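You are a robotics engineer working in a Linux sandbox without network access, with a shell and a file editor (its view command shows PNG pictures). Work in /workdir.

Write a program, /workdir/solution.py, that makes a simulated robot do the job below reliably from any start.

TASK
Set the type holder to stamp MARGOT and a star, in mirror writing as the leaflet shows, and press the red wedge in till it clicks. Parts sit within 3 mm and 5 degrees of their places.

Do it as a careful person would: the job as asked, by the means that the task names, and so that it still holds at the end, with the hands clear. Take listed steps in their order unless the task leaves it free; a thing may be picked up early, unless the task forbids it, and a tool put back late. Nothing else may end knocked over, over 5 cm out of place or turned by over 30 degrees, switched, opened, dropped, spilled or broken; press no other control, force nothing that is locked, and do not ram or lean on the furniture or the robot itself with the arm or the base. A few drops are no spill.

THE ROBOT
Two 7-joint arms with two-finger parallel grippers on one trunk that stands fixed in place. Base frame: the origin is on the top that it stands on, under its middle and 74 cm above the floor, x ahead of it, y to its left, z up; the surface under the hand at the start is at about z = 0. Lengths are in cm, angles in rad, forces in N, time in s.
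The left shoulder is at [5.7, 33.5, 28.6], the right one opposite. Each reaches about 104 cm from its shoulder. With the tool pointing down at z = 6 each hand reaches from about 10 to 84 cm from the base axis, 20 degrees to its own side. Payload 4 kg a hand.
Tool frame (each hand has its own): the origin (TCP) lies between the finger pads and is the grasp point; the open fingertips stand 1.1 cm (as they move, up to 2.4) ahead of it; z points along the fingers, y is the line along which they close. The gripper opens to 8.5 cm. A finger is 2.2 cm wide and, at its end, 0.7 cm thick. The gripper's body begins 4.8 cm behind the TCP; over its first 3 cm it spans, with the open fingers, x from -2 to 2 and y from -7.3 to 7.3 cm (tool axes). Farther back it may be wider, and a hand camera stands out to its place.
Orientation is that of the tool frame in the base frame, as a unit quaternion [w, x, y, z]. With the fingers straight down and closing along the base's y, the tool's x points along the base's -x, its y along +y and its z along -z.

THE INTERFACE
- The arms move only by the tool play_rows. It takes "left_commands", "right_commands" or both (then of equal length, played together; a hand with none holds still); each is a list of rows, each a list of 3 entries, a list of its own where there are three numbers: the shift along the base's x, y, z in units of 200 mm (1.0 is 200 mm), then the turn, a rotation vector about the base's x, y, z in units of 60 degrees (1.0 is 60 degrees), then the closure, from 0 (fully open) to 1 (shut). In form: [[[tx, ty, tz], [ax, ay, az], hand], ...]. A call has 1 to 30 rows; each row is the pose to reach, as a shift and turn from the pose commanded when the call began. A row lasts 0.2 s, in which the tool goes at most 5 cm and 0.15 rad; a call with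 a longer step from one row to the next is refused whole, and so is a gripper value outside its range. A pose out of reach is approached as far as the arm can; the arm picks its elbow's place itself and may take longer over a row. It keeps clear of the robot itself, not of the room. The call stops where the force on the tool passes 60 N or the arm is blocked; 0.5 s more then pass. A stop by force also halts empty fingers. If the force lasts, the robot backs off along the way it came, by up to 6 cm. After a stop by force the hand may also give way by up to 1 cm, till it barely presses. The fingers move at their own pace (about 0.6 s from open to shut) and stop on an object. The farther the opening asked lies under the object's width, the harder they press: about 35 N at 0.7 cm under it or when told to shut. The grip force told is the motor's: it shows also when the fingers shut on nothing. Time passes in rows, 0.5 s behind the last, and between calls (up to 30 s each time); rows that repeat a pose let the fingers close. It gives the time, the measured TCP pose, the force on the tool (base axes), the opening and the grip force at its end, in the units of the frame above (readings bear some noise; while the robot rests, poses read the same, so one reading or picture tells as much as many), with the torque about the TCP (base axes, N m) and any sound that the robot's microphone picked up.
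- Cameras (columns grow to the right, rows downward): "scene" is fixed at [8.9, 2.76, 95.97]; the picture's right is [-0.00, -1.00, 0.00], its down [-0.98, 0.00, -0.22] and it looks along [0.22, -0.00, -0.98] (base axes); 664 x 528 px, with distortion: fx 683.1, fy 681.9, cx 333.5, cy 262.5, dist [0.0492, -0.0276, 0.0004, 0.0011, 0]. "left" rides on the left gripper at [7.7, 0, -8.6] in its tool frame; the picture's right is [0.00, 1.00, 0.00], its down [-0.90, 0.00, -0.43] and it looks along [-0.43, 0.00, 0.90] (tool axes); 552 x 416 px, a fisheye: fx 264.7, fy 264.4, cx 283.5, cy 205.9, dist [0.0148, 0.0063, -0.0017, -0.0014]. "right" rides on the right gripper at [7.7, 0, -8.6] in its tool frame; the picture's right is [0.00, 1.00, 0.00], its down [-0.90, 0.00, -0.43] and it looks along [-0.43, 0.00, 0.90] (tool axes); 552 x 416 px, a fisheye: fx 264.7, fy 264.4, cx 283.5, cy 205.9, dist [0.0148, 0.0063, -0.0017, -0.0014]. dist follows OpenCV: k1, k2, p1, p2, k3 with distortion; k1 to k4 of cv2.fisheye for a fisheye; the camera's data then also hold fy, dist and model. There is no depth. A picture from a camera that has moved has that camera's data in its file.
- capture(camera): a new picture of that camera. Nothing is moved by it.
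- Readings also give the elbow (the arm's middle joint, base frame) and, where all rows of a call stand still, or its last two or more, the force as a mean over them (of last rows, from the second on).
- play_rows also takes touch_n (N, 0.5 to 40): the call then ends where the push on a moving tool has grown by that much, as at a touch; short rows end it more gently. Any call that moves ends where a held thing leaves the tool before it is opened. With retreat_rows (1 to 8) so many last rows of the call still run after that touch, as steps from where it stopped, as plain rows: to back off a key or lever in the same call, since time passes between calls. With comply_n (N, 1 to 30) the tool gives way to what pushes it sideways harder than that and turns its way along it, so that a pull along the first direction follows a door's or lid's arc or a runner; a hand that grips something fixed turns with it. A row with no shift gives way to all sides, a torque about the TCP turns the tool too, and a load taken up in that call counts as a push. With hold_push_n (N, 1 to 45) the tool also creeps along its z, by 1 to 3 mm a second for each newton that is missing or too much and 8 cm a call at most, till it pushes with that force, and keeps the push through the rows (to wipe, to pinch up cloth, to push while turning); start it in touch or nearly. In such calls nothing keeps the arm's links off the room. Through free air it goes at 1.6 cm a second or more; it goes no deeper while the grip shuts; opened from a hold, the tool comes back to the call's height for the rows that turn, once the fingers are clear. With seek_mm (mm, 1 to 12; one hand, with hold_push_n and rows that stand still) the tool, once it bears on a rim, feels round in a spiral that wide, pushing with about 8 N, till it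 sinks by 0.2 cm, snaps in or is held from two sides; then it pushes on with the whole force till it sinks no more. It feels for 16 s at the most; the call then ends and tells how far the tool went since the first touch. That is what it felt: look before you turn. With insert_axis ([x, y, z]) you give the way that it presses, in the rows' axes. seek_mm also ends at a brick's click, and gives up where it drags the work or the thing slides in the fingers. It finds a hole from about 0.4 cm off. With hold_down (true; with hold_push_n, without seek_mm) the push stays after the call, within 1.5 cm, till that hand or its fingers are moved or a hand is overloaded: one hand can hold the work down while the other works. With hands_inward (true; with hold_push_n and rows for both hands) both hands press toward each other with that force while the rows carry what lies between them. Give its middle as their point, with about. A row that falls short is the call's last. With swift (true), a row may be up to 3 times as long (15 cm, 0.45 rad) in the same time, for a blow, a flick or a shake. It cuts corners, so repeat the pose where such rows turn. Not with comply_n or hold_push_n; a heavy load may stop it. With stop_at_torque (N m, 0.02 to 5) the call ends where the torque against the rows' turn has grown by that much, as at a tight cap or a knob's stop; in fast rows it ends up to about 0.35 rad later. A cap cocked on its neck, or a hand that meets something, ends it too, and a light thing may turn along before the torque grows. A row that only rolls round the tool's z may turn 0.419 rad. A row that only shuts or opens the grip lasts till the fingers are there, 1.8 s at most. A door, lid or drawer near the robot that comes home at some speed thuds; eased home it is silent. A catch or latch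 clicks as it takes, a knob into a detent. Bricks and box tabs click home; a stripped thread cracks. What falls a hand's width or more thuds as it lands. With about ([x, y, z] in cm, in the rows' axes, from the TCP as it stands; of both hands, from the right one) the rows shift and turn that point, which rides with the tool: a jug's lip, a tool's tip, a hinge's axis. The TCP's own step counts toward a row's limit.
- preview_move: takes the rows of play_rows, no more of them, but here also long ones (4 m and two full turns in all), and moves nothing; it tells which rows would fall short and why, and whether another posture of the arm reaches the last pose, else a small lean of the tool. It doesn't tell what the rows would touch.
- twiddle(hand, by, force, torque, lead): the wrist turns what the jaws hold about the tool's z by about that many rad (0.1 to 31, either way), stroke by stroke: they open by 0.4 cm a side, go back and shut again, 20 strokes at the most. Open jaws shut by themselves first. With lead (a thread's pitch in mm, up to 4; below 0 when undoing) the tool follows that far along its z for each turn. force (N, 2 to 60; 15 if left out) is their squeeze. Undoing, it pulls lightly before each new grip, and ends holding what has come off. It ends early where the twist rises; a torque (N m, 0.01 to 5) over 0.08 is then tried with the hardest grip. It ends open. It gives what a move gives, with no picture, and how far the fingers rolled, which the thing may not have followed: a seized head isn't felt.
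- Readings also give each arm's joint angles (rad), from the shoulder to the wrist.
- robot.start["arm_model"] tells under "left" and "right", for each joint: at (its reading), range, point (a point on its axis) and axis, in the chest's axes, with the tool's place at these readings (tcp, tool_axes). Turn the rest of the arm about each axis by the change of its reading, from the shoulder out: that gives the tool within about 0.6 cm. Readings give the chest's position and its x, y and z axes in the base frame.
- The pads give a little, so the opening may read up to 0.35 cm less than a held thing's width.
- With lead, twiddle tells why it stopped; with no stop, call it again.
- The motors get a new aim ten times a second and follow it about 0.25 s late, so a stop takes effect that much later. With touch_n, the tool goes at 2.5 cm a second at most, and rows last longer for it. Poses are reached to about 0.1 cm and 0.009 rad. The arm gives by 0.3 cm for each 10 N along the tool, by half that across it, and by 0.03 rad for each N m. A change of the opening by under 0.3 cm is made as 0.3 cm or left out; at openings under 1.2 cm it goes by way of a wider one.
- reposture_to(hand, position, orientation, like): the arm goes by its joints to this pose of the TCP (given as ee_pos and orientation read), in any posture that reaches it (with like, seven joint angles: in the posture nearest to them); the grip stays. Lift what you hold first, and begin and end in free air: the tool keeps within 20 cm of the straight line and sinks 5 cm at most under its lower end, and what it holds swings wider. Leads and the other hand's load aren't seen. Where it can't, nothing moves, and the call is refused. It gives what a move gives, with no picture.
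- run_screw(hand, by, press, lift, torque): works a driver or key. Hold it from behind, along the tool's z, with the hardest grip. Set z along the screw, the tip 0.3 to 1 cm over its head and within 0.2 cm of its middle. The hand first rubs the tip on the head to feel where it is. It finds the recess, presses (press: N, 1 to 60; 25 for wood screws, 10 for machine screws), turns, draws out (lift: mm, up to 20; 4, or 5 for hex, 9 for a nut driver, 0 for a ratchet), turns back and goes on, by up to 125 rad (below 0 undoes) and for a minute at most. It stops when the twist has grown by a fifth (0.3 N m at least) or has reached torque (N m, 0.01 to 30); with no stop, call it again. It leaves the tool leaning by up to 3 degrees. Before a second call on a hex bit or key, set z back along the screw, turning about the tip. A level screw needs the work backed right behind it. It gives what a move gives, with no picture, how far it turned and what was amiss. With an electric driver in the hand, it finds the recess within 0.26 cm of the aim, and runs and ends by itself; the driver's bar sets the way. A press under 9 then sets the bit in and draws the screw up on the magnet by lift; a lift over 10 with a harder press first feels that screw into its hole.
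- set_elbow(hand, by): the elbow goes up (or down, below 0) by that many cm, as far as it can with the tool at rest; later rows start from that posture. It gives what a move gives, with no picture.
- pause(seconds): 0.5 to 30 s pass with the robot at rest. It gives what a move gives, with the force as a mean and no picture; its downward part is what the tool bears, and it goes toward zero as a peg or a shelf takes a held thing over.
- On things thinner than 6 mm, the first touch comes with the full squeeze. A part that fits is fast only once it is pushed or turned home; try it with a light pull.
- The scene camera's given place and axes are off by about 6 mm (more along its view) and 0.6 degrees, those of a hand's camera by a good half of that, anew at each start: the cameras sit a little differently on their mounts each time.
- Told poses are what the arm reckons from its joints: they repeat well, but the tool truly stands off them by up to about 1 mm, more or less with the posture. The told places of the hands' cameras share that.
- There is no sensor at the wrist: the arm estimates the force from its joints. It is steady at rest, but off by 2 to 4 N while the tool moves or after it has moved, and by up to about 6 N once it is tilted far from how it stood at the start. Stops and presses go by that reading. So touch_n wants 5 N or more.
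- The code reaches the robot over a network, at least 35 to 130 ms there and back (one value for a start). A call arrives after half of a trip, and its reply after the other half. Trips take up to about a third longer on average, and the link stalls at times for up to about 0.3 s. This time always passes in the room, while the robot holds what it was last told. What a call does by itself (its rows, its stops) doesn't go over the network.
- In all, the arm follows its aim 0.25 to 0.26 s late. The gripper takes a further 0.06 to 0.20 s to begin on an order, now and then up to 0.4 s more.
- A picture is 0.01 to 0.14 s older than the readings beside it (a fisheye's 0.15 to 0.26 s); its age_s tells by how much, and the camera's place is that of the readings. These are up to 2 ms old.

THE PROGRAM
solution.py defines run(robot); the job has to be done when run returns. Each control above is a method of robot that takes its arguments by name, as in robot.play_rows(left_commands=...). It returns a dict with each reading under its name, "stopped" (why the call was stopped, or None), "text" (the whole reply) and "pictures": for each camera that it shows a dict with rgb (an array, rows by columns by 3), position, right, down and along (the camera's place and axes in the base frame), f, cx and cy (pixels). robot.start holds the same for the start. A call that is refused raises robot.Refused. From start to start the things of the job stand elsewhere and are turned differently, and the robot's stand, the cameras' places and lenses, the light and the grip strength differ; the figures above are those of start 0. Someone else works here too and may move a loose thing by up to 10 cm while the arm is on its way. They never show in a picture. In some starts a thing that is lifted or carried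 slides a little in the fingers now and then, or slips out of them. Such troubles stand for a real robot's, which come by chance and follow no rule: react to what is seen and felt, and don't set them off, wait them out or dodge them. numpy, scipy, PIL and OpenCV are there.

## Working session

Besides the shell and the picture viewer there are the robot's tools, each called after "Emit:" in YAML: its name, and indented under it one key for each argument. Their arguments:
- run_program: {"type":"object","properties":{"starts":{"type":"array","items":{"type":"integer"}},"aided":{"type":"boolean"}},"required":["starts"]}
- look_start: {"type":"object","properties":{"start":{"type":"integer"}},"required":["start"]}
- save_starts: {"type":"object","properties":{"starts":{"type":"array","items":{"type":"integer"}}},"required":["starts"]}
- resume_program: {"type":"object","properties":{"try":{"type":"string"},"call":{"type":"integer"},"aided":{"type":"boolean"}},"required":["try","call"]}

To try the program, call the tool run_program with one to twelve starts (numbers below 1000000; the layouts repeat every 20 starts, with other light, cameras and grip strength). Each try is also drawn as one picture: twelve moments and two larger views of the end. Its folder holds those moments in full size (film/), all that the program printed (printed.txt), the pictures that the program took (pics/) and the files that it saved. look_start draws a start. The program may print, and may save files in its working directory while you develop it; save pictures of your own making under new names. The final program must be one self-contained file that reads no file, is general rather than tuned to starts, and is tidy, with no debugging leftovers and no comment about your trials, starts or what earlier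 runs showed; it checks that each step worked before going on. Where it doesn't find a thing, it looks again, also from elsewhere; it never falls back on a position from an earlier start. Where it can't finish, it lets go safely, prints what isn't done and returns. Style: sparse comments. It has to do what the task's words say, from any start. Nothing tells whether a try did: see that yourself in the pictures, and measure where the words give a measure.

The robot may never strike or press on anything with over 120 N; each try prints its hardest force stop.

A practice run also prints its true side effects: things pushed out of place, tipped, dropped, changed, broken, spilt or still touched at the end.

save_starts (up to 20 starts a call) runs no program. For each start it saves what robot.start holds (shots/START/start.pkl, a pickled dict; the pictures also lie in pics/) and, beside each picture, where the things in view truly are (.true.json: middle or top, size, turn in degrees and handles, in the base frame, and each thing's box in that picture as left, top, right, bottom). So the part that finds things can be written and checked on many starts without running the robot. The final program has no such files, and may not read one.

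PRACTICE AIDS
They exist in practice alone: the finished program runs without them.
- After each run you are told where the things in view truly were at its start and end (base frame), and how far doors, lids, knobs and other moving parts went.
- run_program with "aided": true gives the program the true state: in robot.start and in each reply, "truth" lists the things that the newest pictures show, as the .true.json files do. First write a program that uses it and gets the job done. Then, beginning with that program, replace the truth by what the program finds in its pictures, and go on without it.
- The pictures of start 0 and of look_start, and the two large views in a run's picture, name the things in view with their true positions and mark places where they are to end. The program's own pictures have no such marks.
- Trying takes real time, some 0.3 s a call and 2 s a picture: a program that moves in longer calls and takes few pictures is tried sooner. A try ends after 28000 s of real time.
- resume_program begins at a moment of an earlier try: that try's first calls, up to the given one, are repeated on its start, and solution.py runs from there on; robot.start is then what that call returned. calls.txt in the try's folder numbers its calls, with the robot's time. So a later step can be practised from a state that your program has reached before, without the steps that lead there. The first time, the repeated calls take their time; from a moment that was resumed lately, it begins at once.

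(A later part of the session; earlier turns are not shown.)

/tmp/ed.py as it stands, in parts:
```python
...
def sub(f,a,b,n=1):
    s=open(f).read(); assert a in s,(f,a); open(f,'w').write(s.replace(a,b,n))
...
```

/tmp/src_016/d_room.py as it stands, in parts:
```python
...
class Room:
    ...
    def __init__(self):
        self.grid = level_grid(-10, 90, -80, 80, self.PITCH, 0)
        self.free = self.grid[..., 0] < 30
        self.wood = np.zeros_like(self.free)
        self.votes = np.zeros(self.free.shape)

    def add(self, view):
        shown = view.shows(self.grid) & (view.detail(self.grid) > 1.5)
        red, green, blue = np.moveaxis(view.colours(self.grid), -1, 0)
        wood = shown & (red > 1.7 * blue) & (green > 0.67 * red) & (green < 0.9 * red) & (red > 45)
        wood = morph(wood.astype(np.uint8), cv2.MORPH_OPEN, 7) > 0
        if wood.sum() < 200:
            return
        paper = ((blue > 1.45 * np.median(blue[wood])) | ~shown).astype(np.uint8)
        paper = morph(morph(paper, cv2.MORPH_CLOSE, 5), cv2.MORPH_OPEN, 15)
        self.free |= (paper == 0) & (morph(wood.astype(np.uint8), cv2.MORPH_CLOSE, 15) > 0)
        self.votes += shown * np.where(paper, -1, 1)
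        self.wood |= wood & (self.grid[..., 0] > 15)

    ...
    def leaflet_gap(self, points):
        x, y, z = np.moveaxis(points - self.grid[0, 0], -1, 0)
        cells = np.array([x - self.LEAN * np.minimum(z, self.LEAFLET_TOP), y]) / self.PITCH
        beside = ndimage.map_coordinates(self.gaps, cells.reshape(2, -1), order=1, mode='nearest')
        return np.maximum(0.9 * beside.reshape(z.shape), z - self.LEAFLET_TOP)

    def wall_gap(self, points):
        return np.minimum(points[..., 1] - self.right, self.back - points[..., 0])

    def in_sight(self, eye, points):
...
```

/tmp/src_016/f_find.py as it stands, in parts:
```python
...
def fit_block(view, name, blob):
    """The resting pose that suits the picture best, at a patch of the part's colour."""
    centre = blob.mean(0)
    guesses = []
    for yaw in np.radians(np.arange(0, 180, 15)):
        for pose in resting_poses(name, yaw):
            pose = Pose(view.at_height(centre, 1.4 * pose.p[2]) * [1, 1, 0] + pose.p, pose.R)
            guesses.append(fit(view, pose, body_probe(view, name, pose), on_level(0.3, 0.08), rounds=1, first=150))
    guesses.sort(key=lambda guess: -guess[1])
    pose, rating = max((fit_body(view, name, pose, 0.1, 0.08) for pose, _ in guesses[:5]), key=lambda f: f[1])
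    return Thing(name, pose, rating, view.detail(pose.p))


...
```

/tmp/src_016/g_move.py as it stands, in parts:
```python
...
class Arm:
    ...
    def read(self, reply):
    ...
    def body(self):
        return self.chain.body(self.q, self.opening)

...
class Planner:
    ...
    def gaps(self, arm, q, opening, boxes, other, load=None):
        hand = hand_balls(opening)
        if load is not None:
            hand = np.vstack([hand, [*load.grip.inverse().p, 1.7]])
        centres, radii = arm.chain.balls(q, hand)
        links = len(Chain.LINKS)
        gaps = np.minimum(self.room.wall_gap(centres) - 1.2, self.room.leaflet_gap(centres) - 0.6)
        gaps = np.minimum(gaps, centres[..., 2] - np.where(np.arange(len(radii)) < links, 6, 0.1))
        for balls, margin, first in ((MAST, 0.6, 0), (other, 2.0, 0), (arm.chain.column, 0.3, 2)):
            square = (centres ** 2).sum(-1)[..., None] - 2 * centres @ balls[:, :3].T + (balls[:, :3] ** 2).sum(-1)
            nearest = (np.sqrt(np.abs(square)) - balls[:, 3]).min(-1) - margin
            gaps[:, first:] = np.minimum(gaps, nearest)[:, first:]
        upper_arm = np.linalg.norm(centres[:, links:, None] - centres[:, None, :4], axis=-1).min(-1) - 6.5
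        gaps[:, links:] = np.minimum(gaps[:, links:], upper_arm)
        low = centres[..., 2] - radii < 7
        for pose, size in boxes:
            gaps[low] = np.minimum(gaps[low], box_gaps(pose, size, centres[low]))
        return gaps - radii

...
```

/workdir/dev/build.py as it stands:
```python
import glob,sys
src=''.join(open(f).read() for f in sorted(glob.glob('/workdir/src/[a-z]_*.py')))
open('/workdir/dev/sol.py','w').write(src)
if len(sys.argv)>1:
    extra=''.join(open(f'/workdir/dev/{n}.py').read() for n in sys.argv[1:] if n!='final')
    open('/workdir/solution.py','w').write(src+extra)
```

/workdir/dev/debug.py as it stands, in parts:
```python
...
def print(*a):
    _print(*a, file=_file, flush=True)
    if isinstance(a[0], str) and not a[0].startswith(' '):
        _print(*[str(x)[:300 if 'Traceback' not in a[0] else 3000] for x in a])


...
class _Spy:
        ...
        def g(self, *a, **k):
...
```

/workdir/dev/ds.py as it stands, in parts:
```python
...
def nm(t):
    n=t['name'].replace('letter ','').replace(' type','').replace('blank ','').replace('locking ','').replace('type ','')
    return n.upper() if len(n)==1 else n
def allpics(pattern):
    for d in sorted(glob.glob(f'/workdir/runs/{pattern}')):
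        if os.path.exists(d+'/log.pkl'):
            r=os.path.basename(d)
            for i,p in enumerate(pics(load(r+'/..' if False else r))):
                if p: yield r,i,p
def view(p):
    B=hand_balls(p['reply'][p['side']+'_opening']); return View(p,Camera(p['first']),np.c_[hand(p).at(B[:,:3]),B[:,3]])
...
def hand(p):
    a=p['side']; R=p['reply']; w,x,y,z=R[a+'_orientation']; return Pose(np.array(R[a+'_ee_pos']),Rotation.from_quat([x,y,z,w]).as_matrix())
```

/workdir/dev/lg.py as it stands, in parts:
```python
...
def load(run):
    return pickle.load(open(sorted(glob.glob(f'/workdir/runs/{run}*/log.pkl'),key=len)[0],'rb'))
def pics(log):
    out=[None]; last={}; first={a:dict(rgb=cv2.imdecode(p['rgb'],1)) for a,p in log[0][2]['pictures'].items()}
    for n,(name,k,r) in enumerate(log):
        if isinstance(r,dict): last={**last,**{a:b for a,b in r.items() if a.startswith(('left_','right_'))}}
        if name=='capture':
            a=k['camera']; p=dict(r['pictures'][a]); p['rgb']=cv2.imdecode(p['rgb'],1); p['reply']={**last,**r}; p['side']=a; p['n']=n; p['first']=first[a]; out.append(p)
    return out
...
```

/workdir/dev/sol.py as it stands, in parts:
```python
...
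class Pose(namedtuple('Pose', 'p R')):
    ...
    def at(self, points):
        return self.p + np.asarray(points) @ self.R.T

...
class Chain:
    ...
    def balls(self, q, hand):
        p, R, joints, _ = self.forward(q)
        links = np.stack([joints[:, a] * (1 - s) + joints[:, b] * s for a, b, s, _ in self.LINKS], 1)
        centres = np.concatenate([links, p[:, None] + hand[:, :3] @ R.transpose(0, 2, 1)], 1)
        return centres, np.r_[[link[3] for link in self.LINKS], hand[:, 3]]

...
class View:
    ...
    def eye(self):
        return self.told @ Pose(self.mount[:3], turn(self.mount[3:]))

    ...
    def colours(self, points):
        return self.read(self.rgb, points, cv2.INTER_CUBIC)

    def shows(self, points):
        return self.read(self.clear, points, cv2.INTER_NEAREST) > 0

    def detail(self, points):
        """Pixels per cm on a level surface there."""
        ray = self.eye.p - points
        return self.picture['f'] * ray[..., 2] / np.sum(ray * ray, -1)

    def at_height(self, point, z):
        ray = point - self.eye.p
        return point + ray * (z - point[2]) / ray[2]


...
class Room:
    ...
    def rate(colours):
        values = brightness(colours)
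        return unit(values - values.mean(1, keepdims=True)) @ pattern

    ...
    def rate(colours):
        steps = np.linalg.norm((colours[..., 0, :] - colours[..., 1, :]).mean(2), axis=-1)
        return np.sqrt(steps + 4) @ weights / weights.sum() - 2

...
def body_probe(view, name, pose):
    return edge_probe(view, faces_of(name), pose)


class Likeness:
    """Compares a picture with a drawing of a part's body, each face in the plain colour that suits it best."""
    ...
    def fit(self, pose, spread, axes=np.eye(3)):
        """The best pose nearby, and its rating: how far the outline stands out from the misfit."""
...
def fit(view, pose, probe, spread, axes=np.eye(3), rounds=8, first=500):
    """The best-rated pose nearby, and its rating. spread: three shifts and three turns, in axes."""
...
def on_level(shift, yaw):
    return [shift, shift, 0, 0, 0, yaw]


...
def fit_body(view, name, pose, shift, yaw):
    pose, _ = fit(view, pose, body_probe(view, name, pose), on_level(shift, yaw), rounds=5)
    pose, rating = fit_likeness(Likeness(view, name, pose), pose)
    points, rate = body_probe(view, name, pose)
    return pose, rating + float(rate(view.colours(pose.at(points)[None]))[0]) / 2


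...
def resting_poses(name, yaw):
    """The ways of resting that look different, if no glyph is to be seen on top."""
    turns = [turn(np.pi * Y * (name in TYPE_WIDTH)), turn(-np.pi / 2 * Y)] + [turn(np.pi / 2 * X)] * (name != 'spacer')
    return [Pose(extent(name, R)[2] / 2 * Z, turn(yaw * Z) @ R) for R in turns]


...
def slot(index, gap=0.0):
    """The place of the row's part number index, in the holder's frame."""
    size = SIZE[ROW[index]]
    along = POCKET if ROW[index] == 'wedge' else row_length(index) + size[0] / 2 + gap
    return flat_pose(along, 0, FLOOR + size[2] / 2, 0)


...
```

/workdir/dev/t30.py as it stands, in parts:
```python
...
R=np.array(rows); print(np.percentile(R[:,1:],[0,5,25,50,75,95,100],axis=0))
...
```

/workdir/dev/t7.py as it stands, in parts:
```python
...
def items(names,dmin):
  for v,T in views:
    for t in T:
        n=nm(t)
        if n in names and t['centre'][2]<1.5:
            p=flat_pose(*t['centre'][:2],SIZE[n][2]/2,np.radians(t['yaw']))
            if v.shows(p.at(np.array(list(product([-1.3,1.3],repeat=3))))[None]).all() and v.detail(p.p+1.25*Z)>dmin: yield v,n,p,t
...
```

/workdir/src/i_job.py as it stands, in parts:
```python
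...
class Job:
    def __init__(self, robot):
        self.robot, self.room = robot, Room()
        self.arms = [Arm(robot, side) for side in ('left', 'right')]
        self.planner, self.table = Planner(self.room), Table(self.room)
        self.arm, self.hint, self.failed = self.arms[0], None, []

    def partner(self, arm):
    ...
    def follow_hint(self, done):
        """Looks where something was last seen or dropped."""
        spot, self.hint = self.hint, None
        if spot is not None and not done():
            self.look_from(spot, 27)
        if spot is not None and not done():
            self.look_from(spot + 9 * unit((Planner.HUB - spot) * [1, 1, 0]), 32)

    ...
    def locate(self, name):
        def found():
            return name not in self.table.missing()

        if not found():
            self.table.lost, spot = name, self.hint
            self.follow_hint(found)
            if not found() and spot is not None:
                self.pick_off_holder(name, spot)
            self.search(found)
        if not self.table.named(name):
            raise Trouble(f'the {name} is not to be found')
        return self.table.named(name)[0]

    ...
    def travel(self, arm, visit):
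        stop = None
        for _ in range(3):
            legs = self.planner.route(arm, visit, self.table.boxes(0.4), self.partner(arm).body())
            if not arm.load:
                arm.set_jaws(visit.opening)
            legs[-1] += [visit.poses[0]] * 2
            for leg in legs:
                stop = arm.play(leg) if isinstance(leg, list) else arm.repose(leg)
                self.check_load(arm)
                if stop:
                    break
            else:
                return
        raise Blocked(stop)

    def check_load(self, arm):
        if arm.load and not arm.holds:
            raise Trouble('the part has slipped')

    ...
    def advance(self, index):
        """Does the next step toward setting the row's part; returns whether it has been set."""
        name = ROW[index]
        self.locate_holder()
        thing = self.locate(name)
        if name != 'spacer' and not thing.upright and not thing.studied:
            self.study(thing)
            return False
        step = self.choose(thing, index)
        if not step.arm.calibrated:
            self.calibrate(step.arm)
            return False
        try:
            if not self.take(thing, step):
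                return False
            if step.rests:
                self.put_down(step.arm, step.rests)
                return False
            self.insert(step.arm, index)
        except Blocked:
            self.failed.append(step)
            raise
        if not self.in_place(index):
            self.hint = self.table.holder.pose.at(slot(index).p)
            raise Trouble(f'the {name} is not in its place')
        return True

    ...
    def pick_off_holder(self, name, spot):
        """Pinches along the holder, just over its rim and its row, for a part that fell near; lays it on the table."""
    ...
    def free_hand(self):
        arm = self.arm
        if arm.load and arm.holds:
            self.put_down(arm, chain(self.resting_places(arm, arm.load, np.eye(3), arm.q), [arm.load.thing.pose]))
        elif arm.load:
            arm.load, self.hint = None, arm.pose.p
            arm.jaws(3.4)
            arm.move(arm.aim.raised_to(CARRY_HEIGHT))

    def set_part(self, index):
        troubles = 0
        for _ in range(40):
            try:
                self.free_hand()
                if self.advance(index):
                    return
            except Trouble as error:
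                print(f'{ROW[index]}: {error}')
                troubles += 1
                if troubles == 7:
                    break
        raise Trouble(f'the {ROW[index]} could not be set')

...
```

```bash
cd /workdir/runs; grep -h "press .*->" 0[12]*/trace.txt | awk '{print $NF}' | sort | uniq -c; grep -B1 "press .*-> False" 0[12]*/trace.txt | cut -c1-150; grep -m1 -B4 -A22 "wedge: the jaws found" 021_start160/trace.txt | cut -c1-200;  grep -h -A1 "DROP\|pick_off" 021_start16[0-2]/trace.txt | grep -v "^--" | cut -c1-130 | grep -v measure_held
```

```text
      3 False
     28 True
015_start121/trace.txt-  439s [248-253] p47 lower_into left [34.81 11.42  4.52] (0.06 0.04) -> 1.05  
015_start121/trace.txt:  442s [253-255] p47 press left [34.81 11.42  4.52] -> False  
--
015_start129/trace.txt-  480s [278-285] p46 lower_into right [ 57.89 -31.11   4.52] (0.06 0.04) -> 0.89  
015_start129/trace.txt:  482s [285-287] p46 press right [ 57.89 -31.11   4.52] -> False  
--
021_start165/trace.txt-  524s [299-304] p52 lower_into left [ 30.06 -17.51   4.52] (0.06 0.04) -> 1.10  
021_start165/trace.txt:  526s [304-306] p52 press left [ 30.06 -17.51   4.52] -> False  
  506s [314-316] p56 study wedge@[ 27.83 -26.08   1.1 ]/129 r7.71 -> None  truth wedge d[-0.17  0.42  0.4 ] yaw -51.0 tilt 90 
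  506s [316-316] p56 choose wedge@[ 27.83 -26.08   1.1 ]/129 r7.71 9 -> (left [ 27.83 -26.08   3.72] [0.   0.   2.62] None)  
  509s [317-318] p57 inspect left wedge@[ 28.   -26.38   1.1 ]/129 r7.71 -> True  truth wedge d[-0.    0.12  0.4 ] yaw -51.0 tilt 90 
  515s [318-323] p57 grab left wedge@[ 28.   -26.38   1.1 ]/-51 r7.71 [ 28.   -26.38   3.72] !! the jaws found 1.98 cm instead of 2.80
wedge: the jaws found 1.98 cm instead of 2.80
  515s [323-323] p57 choose wedge@[ 28.   -26.38   1.1 ]/-51 r7.71 9 -> (left [ 28.   -26.38   3.72] [0.   0.   2.62] None)  
  517s [324-325] p58 inspect left wedge@[ 27.81 -26.63   1.1 ]/128 r7.02 -> True  truth wedge d[0.01 0.07 0.4 ] yaw -52.0 tilt 90 
  523s [325-330] p58 grab left wedge@[ 27.81 -26.63   1.1 ]/-52 r7.02 [ 27.81 -26.63   3.72] !! the jaws found 1.98 cm instead of 2.80
wedge: the jaws found 1.98 cm instead of 2.80
  523s [330-330] p58 choose wedge@[ 27.81 -26.63   1.1 ]/-52 r7.02 9 -> (left [ 27.81 -26.63   3.72] [0.   0.   2.62] None)  
  525s [331-332] p59 inspect left wedge@[ 27.62 -26.84   0.7 ]/-52 lying r7.20 -> True  truth wedge d[0.02 0.06 0.  ] yaw -51.0 tilt 90 
  527s [333-334] p60 inspect left wedge@[ 27.59 -26.88   0.7 ]/-52 lying r7.17 -> True  truth wedge d[-0.01  0.02  0.  ] yaw -51.0 tilt 90 
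  527s [332-334] p60 study wedge@[ 27.59 -26.88   0.7 ]/-52 lying r7.17 -> None  truth wedge d[-0.01  0.02  0.  ] yaw -51.0 tilt 90 
  527s [334-334] p60 choose wedge@[ 27.59 -26.88   0.7 ]/-52 lying r7.17 9 -> (left [ 26.57 -25.6    2.85] [-2.15  0.    1.63] .)  
  534s [335-336] p61 inspect left wedge@[ 27.61 -26.88   0.7 ]/-51 lying r7.17 -> True  truth wedge d[0.01 0.02 0.  ] yaw -51.0 tilt 90 
  540s [336-340] p61 grab left wedge@[ 27.61 -26.88   0.7 ]/-75 lying r7.17 [ 26.59 -25.6    2.85] -> None  
  551s [340-345] p61 put_down left . -> None  
  551s [345-345] p61 choose wedge@[ 27.59 -26.88   1.1 ]/-140 r7.17 9 -> (left [ 27.59 -26.88   3.72] [0.   0.   2.62] None)  
  554s [346-347] p62 inspect left wedge@[ 27.57 -26.8    1.1 ]/40 r8.75 -> True  truth wedge d[-0.03  0.1   0.  ] yaw 40.0 tilt 0 
  560s [347-352] p63 grab left wedge@[ 27.57 -26.8    1.1 ]/-140 r8.75 [ 27.57 -26.8    3.72] -> None  
  562s [354-354] p64 track_holder . 3.50 -> True  holder err [ 0.01 -0.07] 0.1 
  562s [354-354] p64 measure_held left . wedge [-0.   -0.    2.62] -> ([0.   0.04 2.62] [0. 0. 0.])  
  571s [354-359] p64 lower_into left [35.15 -6.55  4.52] (0.06 0.04) -> 0.10  
      [360] play_rows left stop=None heard=snap at [35.17, -6.58, 4.46] F [-4.5, 6.1, 15.5] open 2.82 
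  573s [359-361] p64 press left [35.15 -6.55  4.52] -> True  
  576s [363-364] p65 in_place 9 -> True  holder err [ 0. -0.] -0.0 spacer(15.06, 0.01, 1.9)-180/180 wedge(16.56, 0.06, 1.9)-179/0 
The row is set and the wedge has clicked.
DROP spacer tilted at [37.3  7.5  9.6]
  41s [15-22] p4 grab left spacer@[40.86  6.52  1.1 ]/-164 r9.82 [40.24  6.34  3.72] !! the part has slipped
DROP star over holder [3.6 0.2 8.9] at [35.9  6.3  8.8]
  130s [72-82] p15 pick_off_holder star [35.86  6.32  8.83] -> None  
  130s [82-82] p15 search . -> None  R T M L G O wedge A K spacer star missing set() 
DROP R over holder [10.5 -0.   8.9] at [35.3 -0.5  8.9]
  349s [195-205] p38 pick_off_holder R [35.32 -0.49  8.9 ] -> None  
  349s [205-205] p38 search . -> None  M L wedge A K spacer R missing set() 
DROP M over holder [13.9  0.   8.9] at [35.2 -3.9  8.9]
  432s [256-266] p48 pick_off_holder M [35.19 -3.94  8.88] -> None  
  432s [266-266] p48 search . -> None  L wedge K spacer M missing set() 
DROP T over holder [6.  0.5 8.9] at [32.8  1.2  8.9]
DROP spacer over holder [ 3.2 -0.1  8.9] at [34.9  5.9  8.9]
  65s [28-38] p7 pick_off_holder spacer [34.9   5.91  8.91] -> None  
  65s [38-38] p7 search . -> None  K M G O R T A wedge L spacer star spacer missing set() 
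DROP R over holder [10.5  1.6  8.9] at [36.7 -1.4  8.9]
  226s [136-145] p27 pick_off_holder R [36.72 -1.39  8.88] -> None  
  226s [145-145] p27 search . -> None  K M A wedge L spacer R missing set() 
DROP A over holder [12.1  0.1  8.9] at [35.1 -3.1  8.8]
  288s [181-191] p34 pick_off_holder A [35.1  -3.08  8.85] -> None  
  288s [191-191] p34 search . -> None  K M wedge L spacer A missing set() 
DROP M over holder [13.  -0.1  8.9] at [35.1 -3.8  8.9]
  348s [225-234] p41 pick_off_holder M [35.11 -3.84  8.88] -> None  
  348s [234-234] p41 search . -> None  K wedge L spacer M missing set() 
DROP wedge tilted at [ 27.1 -10.5  10.3]
  528s [323-331] p59 grab left wedge@[26.05 -8.92  1.1 ]/-94 r8.76 [26.05 -8.92  3.72] !! the part has slipped
```

```bash
cd /workdir/dev; cat ds.py | head -40; python3 lg.py 021_start160 56 57 58 59 60 61
```

```text
import glob,os,pickle
from lg import *
from sol import *
def nm(t):
    n=t['name'].replace('letter ','').replace(' type','').replace('blank ','').replace('locking ','').replace('type ','')
    return n.upper() if len(n)==1 else n
def allpics(pattern):
    for d in sorted(glob.glob(f'/workdir/runs/{pattern}')):
        if os.path.exists(d+'/log.pkl'):
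            r=os.path.basename(d)
            for i,p in enumerate(pics(load(r+'/..' if False else r))):
                if p: yield r,i,p
def view(p):
    B=hand_balls(p['reply'][p['side']+'_opening']); return View(p,Camera(p['first']),np.c_[hand(p).at(B[:,:3]),B[:,3]])
def crop(v,point,half,out=180):
    c=v.pixels(np.array([point]))[0]; d=np.linalg.norm(v.eye.p-point); h=half*v.picture['f']/d; s=out/(2*h)
    M=np.array([[s,0,out/2-s*c[0]],[0,s,out/2-s*c[1]]])
    return cv2.warpAffine(v.picture['rgb'],M,(out,out),flags=cv2.INTER_CUBIC),M
def label(im,text):
    im=np.ascontiguousarray(im); cv2.putText(im,text,(2,11),cv2.FONT_HERSHEY_SIMPLEX,.38,(255,255,0),1); return im
def hand(p):
    a=p['side']; R=p['reply']; w,x,y,z=R[a+'_orientation']; return Pose(np.array(R[a+'_ee_pos']),Rotation.from_quat([x,y,z,w]).as_matrix())
```

View /workdir/dev/a.png

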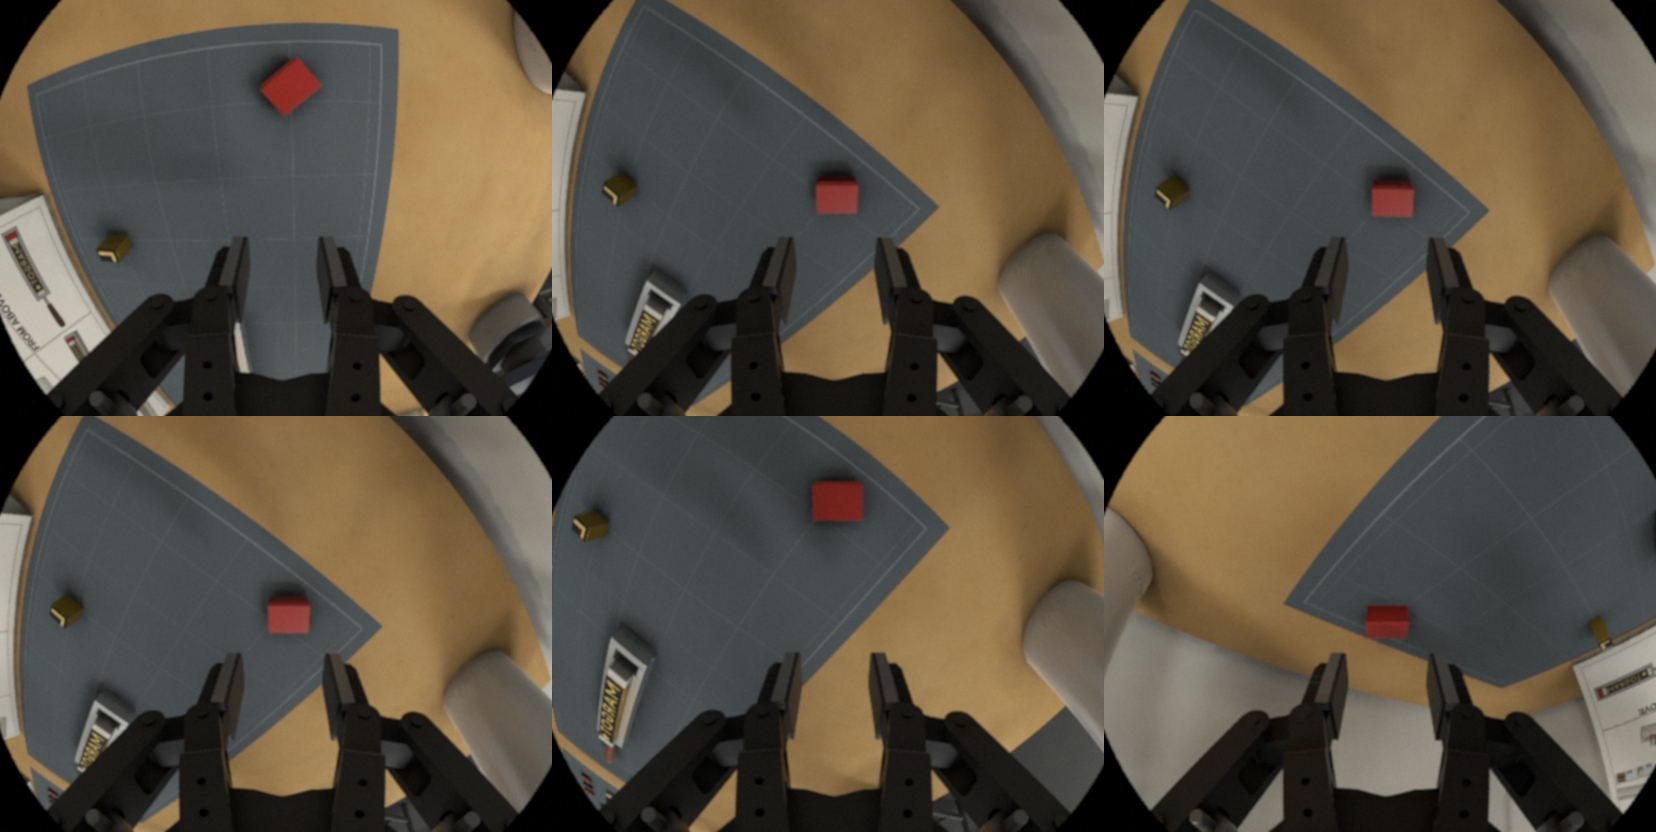

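```bash
cd /workdir/dev; grep -B4 -m1 "506s.*study wedge" ../runs/021_start160/trace.txt | cut -c1-170; cat > t42.py <<'E'
from ds import *
np.set_printoptions(precision=2,suppress=True,linewidth=200)
P=pics(load('021_start160'))
for k in (56,57,58,59,60):
    v=view(P[k]); t=[t for t in P[k]['reply']['truth'] if nm(t)=='wedge'][0]; centre=np.array(t['centre'])*[1,1,0]+1.4*Z
    centre=v.at_height(centre,1.6)
    for rep in range(2):
        name='wedge'; guesses=[]
        for yaw in np.radians(np.arange(0,180,15)):
            for j,pose in enumerate(resting_poses(name,yaw)):
                pose=Pose(v.at_height(centre,1.4*pose.p[2])*[1,1,0]+pose.p,pose.R)
                guesses.append((*fit(v,pose,body_probe(v,name,pose),on_level(.3,.08),rounds=1,first=150),j))
        guesses.sort(key=lambda g:-g[1])
        print(k,[(g[2],round(g[1],1),round(fit_body(v,name,g[0],.1,.08)[1],1)) for g in guesses[:8]])
E
python3 t42.py
```

```text
  488s [303-303] p54 measure_held left . spacer [0.65 0.   2.62] -> ([-0.65  0.02  2.62] [0. 0. 0.])  
  499s [303-310] p54 lower_into left [35.14 -6.36  4.52] (0.30 0.03) -> -0.04  
  504s [313-314] p55 in_place 8 -> True  holder err [-0.01  0.04] -0.2 M(13.35, 0.05, 2.1)0/0 spacer(15.06, 0.01, 1.9)-180/180 
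  506s [315-316] p56 inspect left wedge@[ 27.83 -26.08   1.1 ]/129 r7.71 -> True  truth wedge d[-0.17  0.42  0.4 ] yaw -51.0 tilt 90 
  506s [314-316] p56 study wedge@[ 27.83 -26.08   1.1 ]/129 r7.71 -> None  truth wedge d[-0.17  0.42  0.4 ] yaw -51.0 tilt 90 
56 [(1, 3.7, 7.6), (1, 3.6, 7.7), (1, 3.3, 7.7), (0, 3.1, 7.0), (0, 2.9, 8.2), (2, 2.9, 6.0), (1, 2.8, 7.7), (2, 2.7, 5.9)]
56 [(1, 3.8, 7.7), (1, 3.8, 7.7), (0, 3.2, 7.9), (0, 3.1, 7.1), (2, 3.0, 6.1), (1, 2.9, 7.6), (2, 2.8, 5.9), (1, 2.6, 7.7)]
57 [(0, 3.5, 7.1), (1, 3.5, 7.0), (1, 3.5, 7.0), (0, 3.4, 7.2), (1, 3.1, 6.7), (0, 3.0, 7.0), (0, 2.9, 7.1), (1, 2.8, 6.9)]
57 [(1, 3.6, 7.0), (0, 3.5, 6.9), (0, 3.5, 7.0), (1, 3.5, 7.0), (1, 2.8, 6.8), (0, 2.7, 7.0), (0, 2.7, 7.1), (1, 2.6, 6.9)]
58 [(1, 3.7, 6.9), (1, 3.5, 7.3), (0, 3.5, 7.1), (0, 3.2, 7.1), (1, 3.1, 6.9), (1, 3.1, 7.2), (0, 2.8, 7.1), (0, 2.7, 7.2)]
58 [(1, 3.7, 7.2), (1, 3.6, 6.9), (0, 3.4, 7.1), (0, 3.4, 7.2), (1, 3.0, 6.9), (0, 2.9, 7.2), (1, 2.8, 6.9), (0, 2.7, 7.1)]
59 [(0, 3.8, 7.0), (1, 3.6, 7.3), (1, 3.6, 7.3), (0, 3.6, 7.0), (0, 3.0, 7.0), (1, 3.0, 7.2), (1, 2.8, 7.3), (0, 2.8, 7.0)]
59 [(1, 3.9, 7.3), (0, 3.7, 7.0), (1, 3.6, 7.3), (0, 3.6, 7.0), (1, 2.9, 7.3), (0, 2.9, 7.0), (1, 2.9, 7.3), (0, 2.8, 7.1)]
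60 [(1, 3.2, 7.2), (1, 3.0, 7.2), (0, 2.8, 6.2), (0, 2.6, 7.1), (2, 2.5, 6.1), (2, 2.5, 5.2), (0, 2.3, 7.1), (1, 2.3, 7.2)]
60 [(1, 3.2, 7.2), (1, 3.1, 7.2), (0, 2.8, 7.1), (0, 2.6, 6.2), (1, 2.6, 7.2), (2, 2.6, 6.1), (2, 2.3, 5.5), (1, 2.3, 7.2)]
```

```bash
cd /workdir/dev; cat > t43.py <<'E'
import sys,os
os.environ['OMP_NUM_THREADS']='1'; os.environ['OPENBLAS_NUM_THREADS']='1'
from ds import *
cv2.setNumThreads(1)
out=[]; rng=np.random.default_rng(0)
class L2(Likeness): REDNESS=np.eye(3)
for pat in sys.argv[2:]:
  for r,i,p in allpics(pat):
    for t in p['reply'].get('truth') or []:
        name=nm(t)
        if name not in('wedge','spacer'): continue
        c=np.array(t['centre'])
        if c[2]>1.5: continue
        v=view(p); d=v.detail(c); H=hand(p)
        if d<5 or not v.shows(c+2*np.array([[X,-X,Y,-Y,0*X]])).all() or np.linalg.norm(H.p-c)<4: continue
        cls={0.7:1,1.1:0,1.4:2,0.6:1}.get(round(c[2],1))
        if cls is None: continue
        if (name=='spacer' and cls==0 and rng.random()>.15) or (name=='wedge' and cls==1 and d<11 and rng.random()>.25): continue
        centre=v.at_height(c*[1,1,0]+1.4*c[2]*Z,1.6); G={}
        for yaw in np.radians(np.arange(0,180,15)):
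            for j,pose in enumerate(resting_poses(name,yaw)):
                pose=Pose(v.at_height(centre,1.4*pose.p[2])*[1,1,0]+pose.p,pose.R)
                G.setdefault(j,[]).append(fit(v,pose,body_probe(v,name,pose),on_level(.3,.08),rounds=1,first=150))
        res={}
        for j,g in G.items():
            b=[]
            for pose,_ in sorted(g,key=lambda x:-x[1])[:2]:
                pose,e0=fit(v,pose,body_probe(v,name,pose),on_level(.1,.08),rounds=5)
                f,lk=Likeness(v,name,pose).fit(pose,[.2,.2,.3,0,0,.08]); dz=f.p[2]-pose.p[2]
                q=Pose(v.at_height(f.p,pose.p[2]),f.R); pts,rate=body_probe(v,name,q); e=float(rate(v.colours(q.at(pts)[None]))[0])
                lk2=L2(v,name,q).fit(q,[.2,.2,.3,0,0,.08])[1]
                b.append((lk+e/2,lk,e,e0,dz,lk2))
            res[j]=max(b)
        out.append((r,i,name,cls,d,res))
pickle.dump(out,open(sys.argv[1],'wb'))
E
time (python3 t43.py /tmp/w1.pkl '015*' '021*' & python3 t43.py /tmp/w2.pkl '014*' '020*'; wait); cat > t44.py <<'E'
import pickle,numpy as np
np.set_printoptions(precision=2,suppress=True,linewidth=200)
D=pickle.load(open('/tmp/w1.pkl','rb'))+pickle.load(open('/tmp/w2.pkl','rb'))
S={'now':lambda b:b[0],'lk':lambda b:b[1],'e':lambda b:b[2],'e0':lambda b:b[3],'lk2':lambda b:b[5],'-dz':lambda b:-abs(b[4]),'lk2+e/2':lambda b:b[5]+b[2]/2,'all':lambda b:(b[5]+b[1])/2+b[2]/2-abs(b[4])}
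for name in('wedge','spacer'):
    for cls in (0,1,2):
        d=[x for x in D if x[2]==name and x[3]==cls]
        if not d: continue
        print(name,cls,len(d))
        for k,f in S.items():
            m=np.array([f(x[5][cls])-max(f(b) for j,b in x[5].items() if j!=cls) for x in d]); print('  ',k.ljust(8),(m<0).sum(),np.percentile(m,[0,2,10,50]))
E
python3 t44.py
```

```text
wedge 0 47
   now      0 [1.26 1.91 2.5  4.2 ]
   lk       0 [0.9  1.35 1.88 3.37]
   e        0 [0.7  0.72 1.13 1.6 ]
   e0       0 [0.68 0.71 0.98 1.38]
   lk2      0 [0.24 0.33 0.77 2.05]
   -dz      30 [-0.56 -0.51 -0.31 -0.06]
   lk2+e/2  0 [1.06 1.07 1.38 2.98]
   all      0 [1.44 1.69 2.24 3.71]
wedge 1 371
   now      9 [-0.69 -0.13  1.01  2.38]
   lk       14 [-1.43 -0.36  0.68  1.97]
   e        19 [-0.79 -0.19  0.17  0.87]
   e0       20 [-0.93 -0.21  0.17  0.76]
   lk2      13 [-1.39 -0.14  0.37  1.27]
   -dz      172 [-0.96 -0.5  -0.34  0.02]
   lk2+e/2  9 [-0.7  -0.04  0.68  1.73]
   all      7 [-0.47  0.11  0.94  2.12]
spacer 0 81
   now      1 [-1.41  0.82  1.44  5.33]
   lk       1 [-0.62  0.41  0.75  3.59]
   e        1 [-1.58  0.46  1.34  2.99]
   e0       2 [-1.07 -0.17  1.22  1.85]
   lk2      1 [-0.91  0.32  0.74  4.48]
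   -dz      34 [-0.73 -0.49 -0.32  0.07]
   lk2+e/2  1 [-1.7   0.75  1.35  6.37]
   all      1 [-1.64  0.81  1.45  5.78]
spacer 1 31
   now      0 [0.4  0.45 1.82 3.13]
   lk       0 [0.38 0.48 1.17 2.18]
   e        2 [-0.27 -0.19  0.66  1.82]
   e0       2 [-0.24 -0.2   0.74  1.74]
   lk2      0 [0.33 0.48 0.85 2.16]
   -dz      17 [-1.2  -0.97 -0.57 -0.08]
   lk2+e/2  0 [0.34 0.44 1.63 3.19]
   all      3 [-0.7  -0.39  1.79  3.  ]
spacer 2 1
real	2m23.712s
user	3m50.903s
sys	0m2.602s
Traceback (most recent call last):
  File "/workdir/dev/t44.py", line 11, in <module>
    m=np.array([f(x[5][cls])-max(f(b) for j,b in x[5].items() if j!=cls) for x in d]); print('  ',k.ljust(8),(m<0).sum(),np.percentile(m,[0,2,10,50]))
                  ~~~~^^^^^
KeyError: 2
```

```bash
cd /workdir/src; cat > /tmp/e2.py <<'E'
exec(open('/tmp/ed.py').read())
f='f_find.py'
sub(f,"""    pose, rating = max((fit_body(view, name, pose, 0.1, 0.08) for pose, _ in guesses[:5]), key=lambda f: f[1])
""","""    fits = [fit_body(view, name, pose, 0.1, 0.08) for pose, _ in guesses[:5]]
    # Where the outline leaves it open, the wedge more likely rests on its broad side.
    pose, rating = max(fits, key=lambda f: f[1] + 0.9 * (name == 'wedge') * abs(f[0].R[2, 0]))
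""")
f='d_room.py'
sub(f,"""        shown = view.shows(self.grid) & (view.detail(self.grid) > 1.5)
""","""        detail = view.detail(self.grid)
        shown = view.shows(self.grid) & (detail > 1.5)
""")
sub(f,"self.wood |= wood & (self.grid[..., 0] > 15)","self.wood |= wood & (self.grid[..., 0] > 15) & (detail > view.picture['f'] / 130)")
sub(f,"""        self.votes = np.zeros(self.free.shape)
""","""        self.votes = np.zeros(self.free.shape)
        self.leaflet_margin = 0.6
""")
sub(f,"""    def wall_gap(self, points):
        return np.minimum(points[..., 1] - self.right, self.back - points[..., 0])
""","""    def clearances(self, points):
        \"\"\"How much nearer the points may come to the side wall, the back wall and the leaflets.\"\"\"
        return np.stack([points[..., 1] - self.right - 1.5, self.back - points[..., 0] - 1.5,
                         self.leaflet_gap(points) - self.leaflet_margin])

    def note_bump(self, balls):
        \"\"\"Takes whatever is nearest to these balls for what they met, and keeps farther from it.\"\"\"
        gaps = (self.clearances(balls[:, :3]) - balls[:, 3]).min(1)
        side, back, leaflet = np.clip(gaps + 1, 0, 6) * (gaps == gaps.min()) * (gaps < 10)
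        self.right, self.back, self.leaflet_margin = self.right + side, self.back - back, self.leaflet_margin + leaflet
""")
f='g_move.py'
sub(f,"""        gaps = np.minimum(self.room.wall_gap(centres) - 1.2, self.room.leaflet_gap(centres) - 0.6)
        gaps = np.minimum(gaps, centres[..., 2] - np.where(np.arange(len(radii)) < links, 6, 0.1))
""","""        floor = np.where(np.arange(len(radii)) < links, 6, 0.1)
        gaps = np.minimum(self.room.clearances(centres).min(0), centres[..., 2] - floor)
""")
f='i_job.py'
sub(f,"""                self.check_load(arm)
                if stop:
                    break
""","""                self.check_load(arm)
                if stop:
                    if 'outside' in stop or 'force' in stop:
                        self.room.note_bump(arm.body())
                    break
""")
sub(f,"""        self.arm, self.hint, self.failed = self.arms[0], None, []
""","""        self.arm, self.hint, self.fell, self.failed = self.arms[0], None, None, []
""")
sub(f,"""            self.table.lost, spot = name, self.hint
            self.follow_hint(found)
            if not found() and spot is not None:
                self.pick_off_holder(name, spot)
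""","""            self.table.lost = name
            self.follow_hint(found)
            if not found() and self.fell is not None:
                self.pick_off_holder(name, self.fell)
""")
sub(f,"""            self.hint = self.table.holder.pose.at(slot(index).p)
""","""            self.hint = self.fell = self.table.holder.pose.at(slot(index).p)
""")
sub(f,"""            arm.load, self.hint = None, arm.pose.p
""","""            arm.load, self.hint, self.fell = None, arm.pose.p, arm.pose.p
""")
sub(f,"""    def set_part(self, index):
        troubles = 0
""","""    def set_part(self, index):
        troubles, self.fell = 0, None
""")
E
python3 /tmp/e2.py; grep -n wall_gap *.py; cd ../dev; python3 build.py; python3 t30.py | tail -8; (python3 mock.py 4 --slip 0.2 > /tmp/ma.txt 2>&1 &  python3 mock.py 9 5 --slip 0.2 > /tmp/mb.txt 2>&1; wait); cat /tmp/ma.txt /tmp/mb.txt | cut -c1-200
```

```text
[161.    0.8  -1.3   1.5   3.8]
[[-1.2 -1.8 -0.2  1.3]
 [-0.7 -1.7  0.4  3.1]
 [-0.2 -1.3  0.6  3.9]
 [ 0.3 -0.8  0.9  4.7]
 [ 0.3 -0.8  1.2  6.4]
 [ 0.8 -0.3  1.8  7.2]
 [ 1.3 -0.3  2.7  7.8]]
=== start 4
   [mock 95] slip: T at [ 20.5 -17.3   3.3] up [-0. -0.  1.]
T: the part has slipped
R: the held thing left the tool
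A: the held thing left the tool
The row is set and the wedge has clicked.
RESULT 4 OK clock 597 calls 363 pics 66 reposes 12 cpu 77 hits 0
=== start 9
The row is set and the wedge has clicked.
RESULT 9 OK clock 345 calls 207 pics 43 reposes 2 cpu 45 hits 0
=== start 5
   [mock 72] slip: O at [31.4 -8.6  3.3] up [-0.  0.  1.]
O: the part has slipped
M: the part has slipped
wedge: the part has slipped
The row is set and the wedge has clicked.
RESULT 5 OK clock 502 calls 325 pics 64 reposes 14 cpu 68 hits 0
```

```bash
cd /workdir/runs; ls -la --time-style=full-iso 021_start163 2>&1 | head; tail -5 021_start163/trace.txt 2>/dev/null | cut -c1-200; ls -ld --time-style=full-iso 021_* | cut -c30-; ls -l --time-style=full-iso 021_*/trace.txt | cut -c30-
```

```text
total 128
drwxr-xr-x  4 agent agent  4096 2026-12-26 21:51:32.591782546 +0000 .
drwxr-xr-x 59 agent agent  4096 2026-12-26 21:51:33.955782596 +0000 ..
drwxr-xr-x  2 agent agent 12288 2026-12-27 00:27:16.228124049 +0000 .link
drwxr-xr-x  2 agent agent  4096 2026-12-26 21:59:00.734541574 +0000 pics
-rw-r--r--  1 agent agent   204 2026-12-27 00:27:16.188124047 +0000 printed.txt
-rw-r--r--  1 agent agent 89749 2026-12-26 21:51:31.347699669 +0000 solution.py
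-rw-r--r--  1 agent agent  9742 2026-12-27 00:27:16.184124047 +0000 trace.txt
  304s [162-164] p28 look_from [30.58 -2.48  8.9 ] 27 -> right  
  307s [164-166] p29 look_from [28.53  6.28  8.9 ] 32 -> right  
  307s [166-166] p29 search . -> None  K L spacer A M R wedge G missing set() 
  307s [166-166] p29 choose G@[30.6  -3.25  1.25]/80 r0.95 4 !! the G is out of reach
G: the G is out of reach
 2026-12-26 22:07:01.143816484 +0000 021_start160
 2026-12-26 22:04:36.571811200 +0000 021_start161
 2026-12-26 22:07:16.943817061 +0000 021_start162
 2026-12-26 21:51:32.591782546 +0000 021_start163
 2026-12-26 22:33:51.511875342 +0000 021_start165
 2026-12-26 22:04:17.287810495 +0000 021_start167
 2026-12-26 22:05:12.147812500 +0000 021_start168
 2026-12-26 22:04:44.091811475 +0000 021_start172
7 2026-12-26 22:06:21.847815048 +0000 021_start160/trace.txt
6 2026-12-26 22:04:00.697605624 +0000 021_start161/trace.txt
1 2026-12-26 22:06:38.659815662 +0000 021_start162/trace.txt
2 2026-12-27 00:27:16.184124047 +0000 021_start163/trace.txt
7 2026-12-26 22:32:23.355872120 +0000 021_start165/trace.txt
3 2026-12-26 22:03:42.811809235 +0000 021_start167/trace.txt
9 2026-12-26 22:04:35.591811164 +0000 021_start168/trace.txt
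7 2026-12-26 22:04:10.243810238 +0000 021_start172/trace.txt
```

```bash
cd /workdir/runs/021_start163; cat printed.txt; tail -32 trace.txt | cut -c1-200; ls -l --time-style=full-iso pics | tail -3; ls -la --time-style=full-iso .link | tail -4
```

```text
DROP spacer tilted at [24.4  8.6 11.8]
spacer: the part has slipped
G: there is no room for the grasp
DROP G over holder [8.8 0.  8.9] at [30.6 -2.5  8.9]
G: the part has slipped
G: the G is out of reach
  204s [101-105] p18 grab left T@[53.75 12.9   1.25]/-35 r1.00 [54.1  13.41  3.44] -> None  
  211s [105-110] p18 put_down left . -> None  
  211s [110-110] p18 choose T@[41.   15.    1.25]/-34 r1.00 2 -> (left [41.45 14.69  3.72] [0.55 0.   2.47] None)  
  220s [112-113] p19 inspect left T@[41.08 14.99  1.25]/-34 r0.99 -> True  truth T d[ 0.08 -0.01 -0.05] yaw -34.0 tilt 0 
  226s [113-117] p19 grab left T@[41.08 14.99  1.25]/-34 r0.99 [41.54 14.68  3.72] -> None  
  234s [120-120] p20 track_holder . 3.50 -> True  holder err [ 0.   -0.09] 0.3 
  234s [120-120] p20 measure_held left . T [0.55 0.   2.47] -> ([ 0.6  -0.01  2.47] [-0.71  0.    0.  ])  
  245s [120-127] p20 lower_into left [30.14 -5.77  4.52] (0.30 0.03) -> -0.01  
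  250s [130-131] p21 in_place 2 -> True  holder err [ 0.03 -0.12] 0.3 star(2.35, -0.04, 2.1)0/0 T(4.17, -0.09, 2.1)0/0 
  250s [131-131] p21 choose O@[ 21.34 -20.98   1.25]/12 r0.97 3 -> (left [ 21.58 -20.93   3.72] [0.25 0.   2.47] None)  
  253s [132-133] p22 inspect left O@[ 21.43 -20.96   1.25]/14 r1.00 -> True  truth O d[ 0.03  0.04 -0.05] yaw -167.0 tilt 0 
  260s [133-137] p22 grab left O@[ 21.43 -20.96   1.25]/14 r1.00 [ 21.68 -20.9    3.72] -> None  
  262s [139-139] p23 track_holder . 3.50 -> True  holder err [ 0.04 -0.09] 0.2 
  262s [139-139] p23 measure_held left . O [ 0.25 -0.    2.47] -> ([ 0.39 -0.03  2.47] [-0.73  0.    0.  ])  
  269s [139-142] p23 lower_into left [30.33 -4.26  4.52] (0.30 0.03) -> 0.01  
  273s [145-146] p24 in_place 3 -> True  holder err [ 0.01 -0.09] 0.3 T(4.16, 0.01, 2.1)1/0 O(5.88, -0.05, 2.1)-179/0 
  273s [146-146] p24 choose G@[17.34  8.37  1.25]/146 r0.89 4 -> (left [17.05  8.56  3.72] [0.35 0.   2.47] None)  
  280s [147-148] p25 inspect left G@[17.38  8.4   1.25]/146 r0.96 -> True  truth G d[ 0.08 -0.   -0.05] yaw 146.0 tilt 0 
G: there is no room for the grasp
  280s [148-148] p25 choose G@[17.38  8.4   1.25]/146 r0.96 4 -> (right [17.09  8.59  3.72] [0.35 0.   2.47] None)  
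  284s [148-149] p25 park left -> None  
  288s [150-151] p26 inspect right G@[17.45  8.36  1.25]/146 r0.96 -> True  truth G d[ 0.15 -0.04 -0.05] yaw 146.0 tilt 0 
  294s [151-155] p26 grab right G@[17.45  8.36  1.25]/146 r0.96 [17.15  8.56  3.72] -> None  
  297s [157-157] p27 track_holder . 3.50 -> True  holder err [-0.01 -0.12] 0.3 
DROP G over holder [8.8 0.  8.9] at [30.6 -2.5  8.9]
  301s [157-160] p27 measure_held right . G [ 0.35 -0.    2.47] !! the part has slipped
G: the part has slipped
  304s [162-164] p28 look_from [30.58 -2.48  8.9 ] 27 -> right  
  307s [164-166] p29 look_from [28.53  6.28  8.9 ] 32 -> right  
  307s [166-166] p29 search . -> None  K L spacer A M R wedge G missing set() 
  307s [166-166] p29 choose G@[30.6  -3.25  1.25]/80 r0.95 4 !! the G is out of reach
G: the G is out of reach
-rw-r--r-- 1 agent agent 325384 1970-01-01 00:00:00.000000000 +0000 195_right.png
-rw-r--r-- 1 agent agent    269 1970-01-01 00:00:00.000000000 +0000 197_right.json
-rw-r--r-- 1 agent agent 328001 1970-01-01 00:00:00.000000000 +0000 197_right.png
-rw-r--r-- 1 agent agent   398 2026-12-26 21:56:08.914795105 +0000 call98
-rw-r--r-- 1 agent agent   360 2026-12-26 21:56:13.051223728 +0000 call99
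-rw-r--r-- 1 agent agent     5 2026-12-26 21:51:31.863869258 +0000 pid
-rw-r--r-- 1 agent agent     0 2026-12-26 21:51:32.591782546 +0000 up
```

```bash
cd /workdir/runs/021_start163; ls pics | tail -8; cat pics/197_right.json; python3 -c "
import cv2,numpy as np,glob
f=sorted(glob.glob('pics/*.png'))[-3:]
cv2.imwrite('/workdir/dev/a.png',np.hstack([cv2.imread(x) for x in f]))"; head -3 trace.txt | cut -c1-200; ls .link | wc -l; ls .link | grep -v "^call\|^reply" | head
```

```text
181_right.json
181_right.png
188_right.json
188_right.png
195_right.json
195_right.png
197_right.json
197_right.png
{"position": [28.61, 6.29, 32.04], "right": [-0.9907, 0.1364, 0.002], "down": [0.1241, 0.895, 0.4286], "along": [0.0567, 0.4248, -0.9036], "f": 264.7, "cx": 283.5, "cy": 205.9, "fy": 264.4, "dist": [0.0148, 0.0063, -0.0017, -0.0014], "model": "fisheye", "age_s": 0.196}  8s [0-4] p0 get_bearings -> None  K O L spacer spacer star A O missing {'G', 'T', 'R', 'M', 'wedge'} 
  10s [4-5] p0 park right -> None  
  21s [4-8] p1 look_from [42 26] 34 -> left  
336
answer0
answer1
answer10
answer100
answer101
answer102
answer103
answer104
answer105
answer106
```

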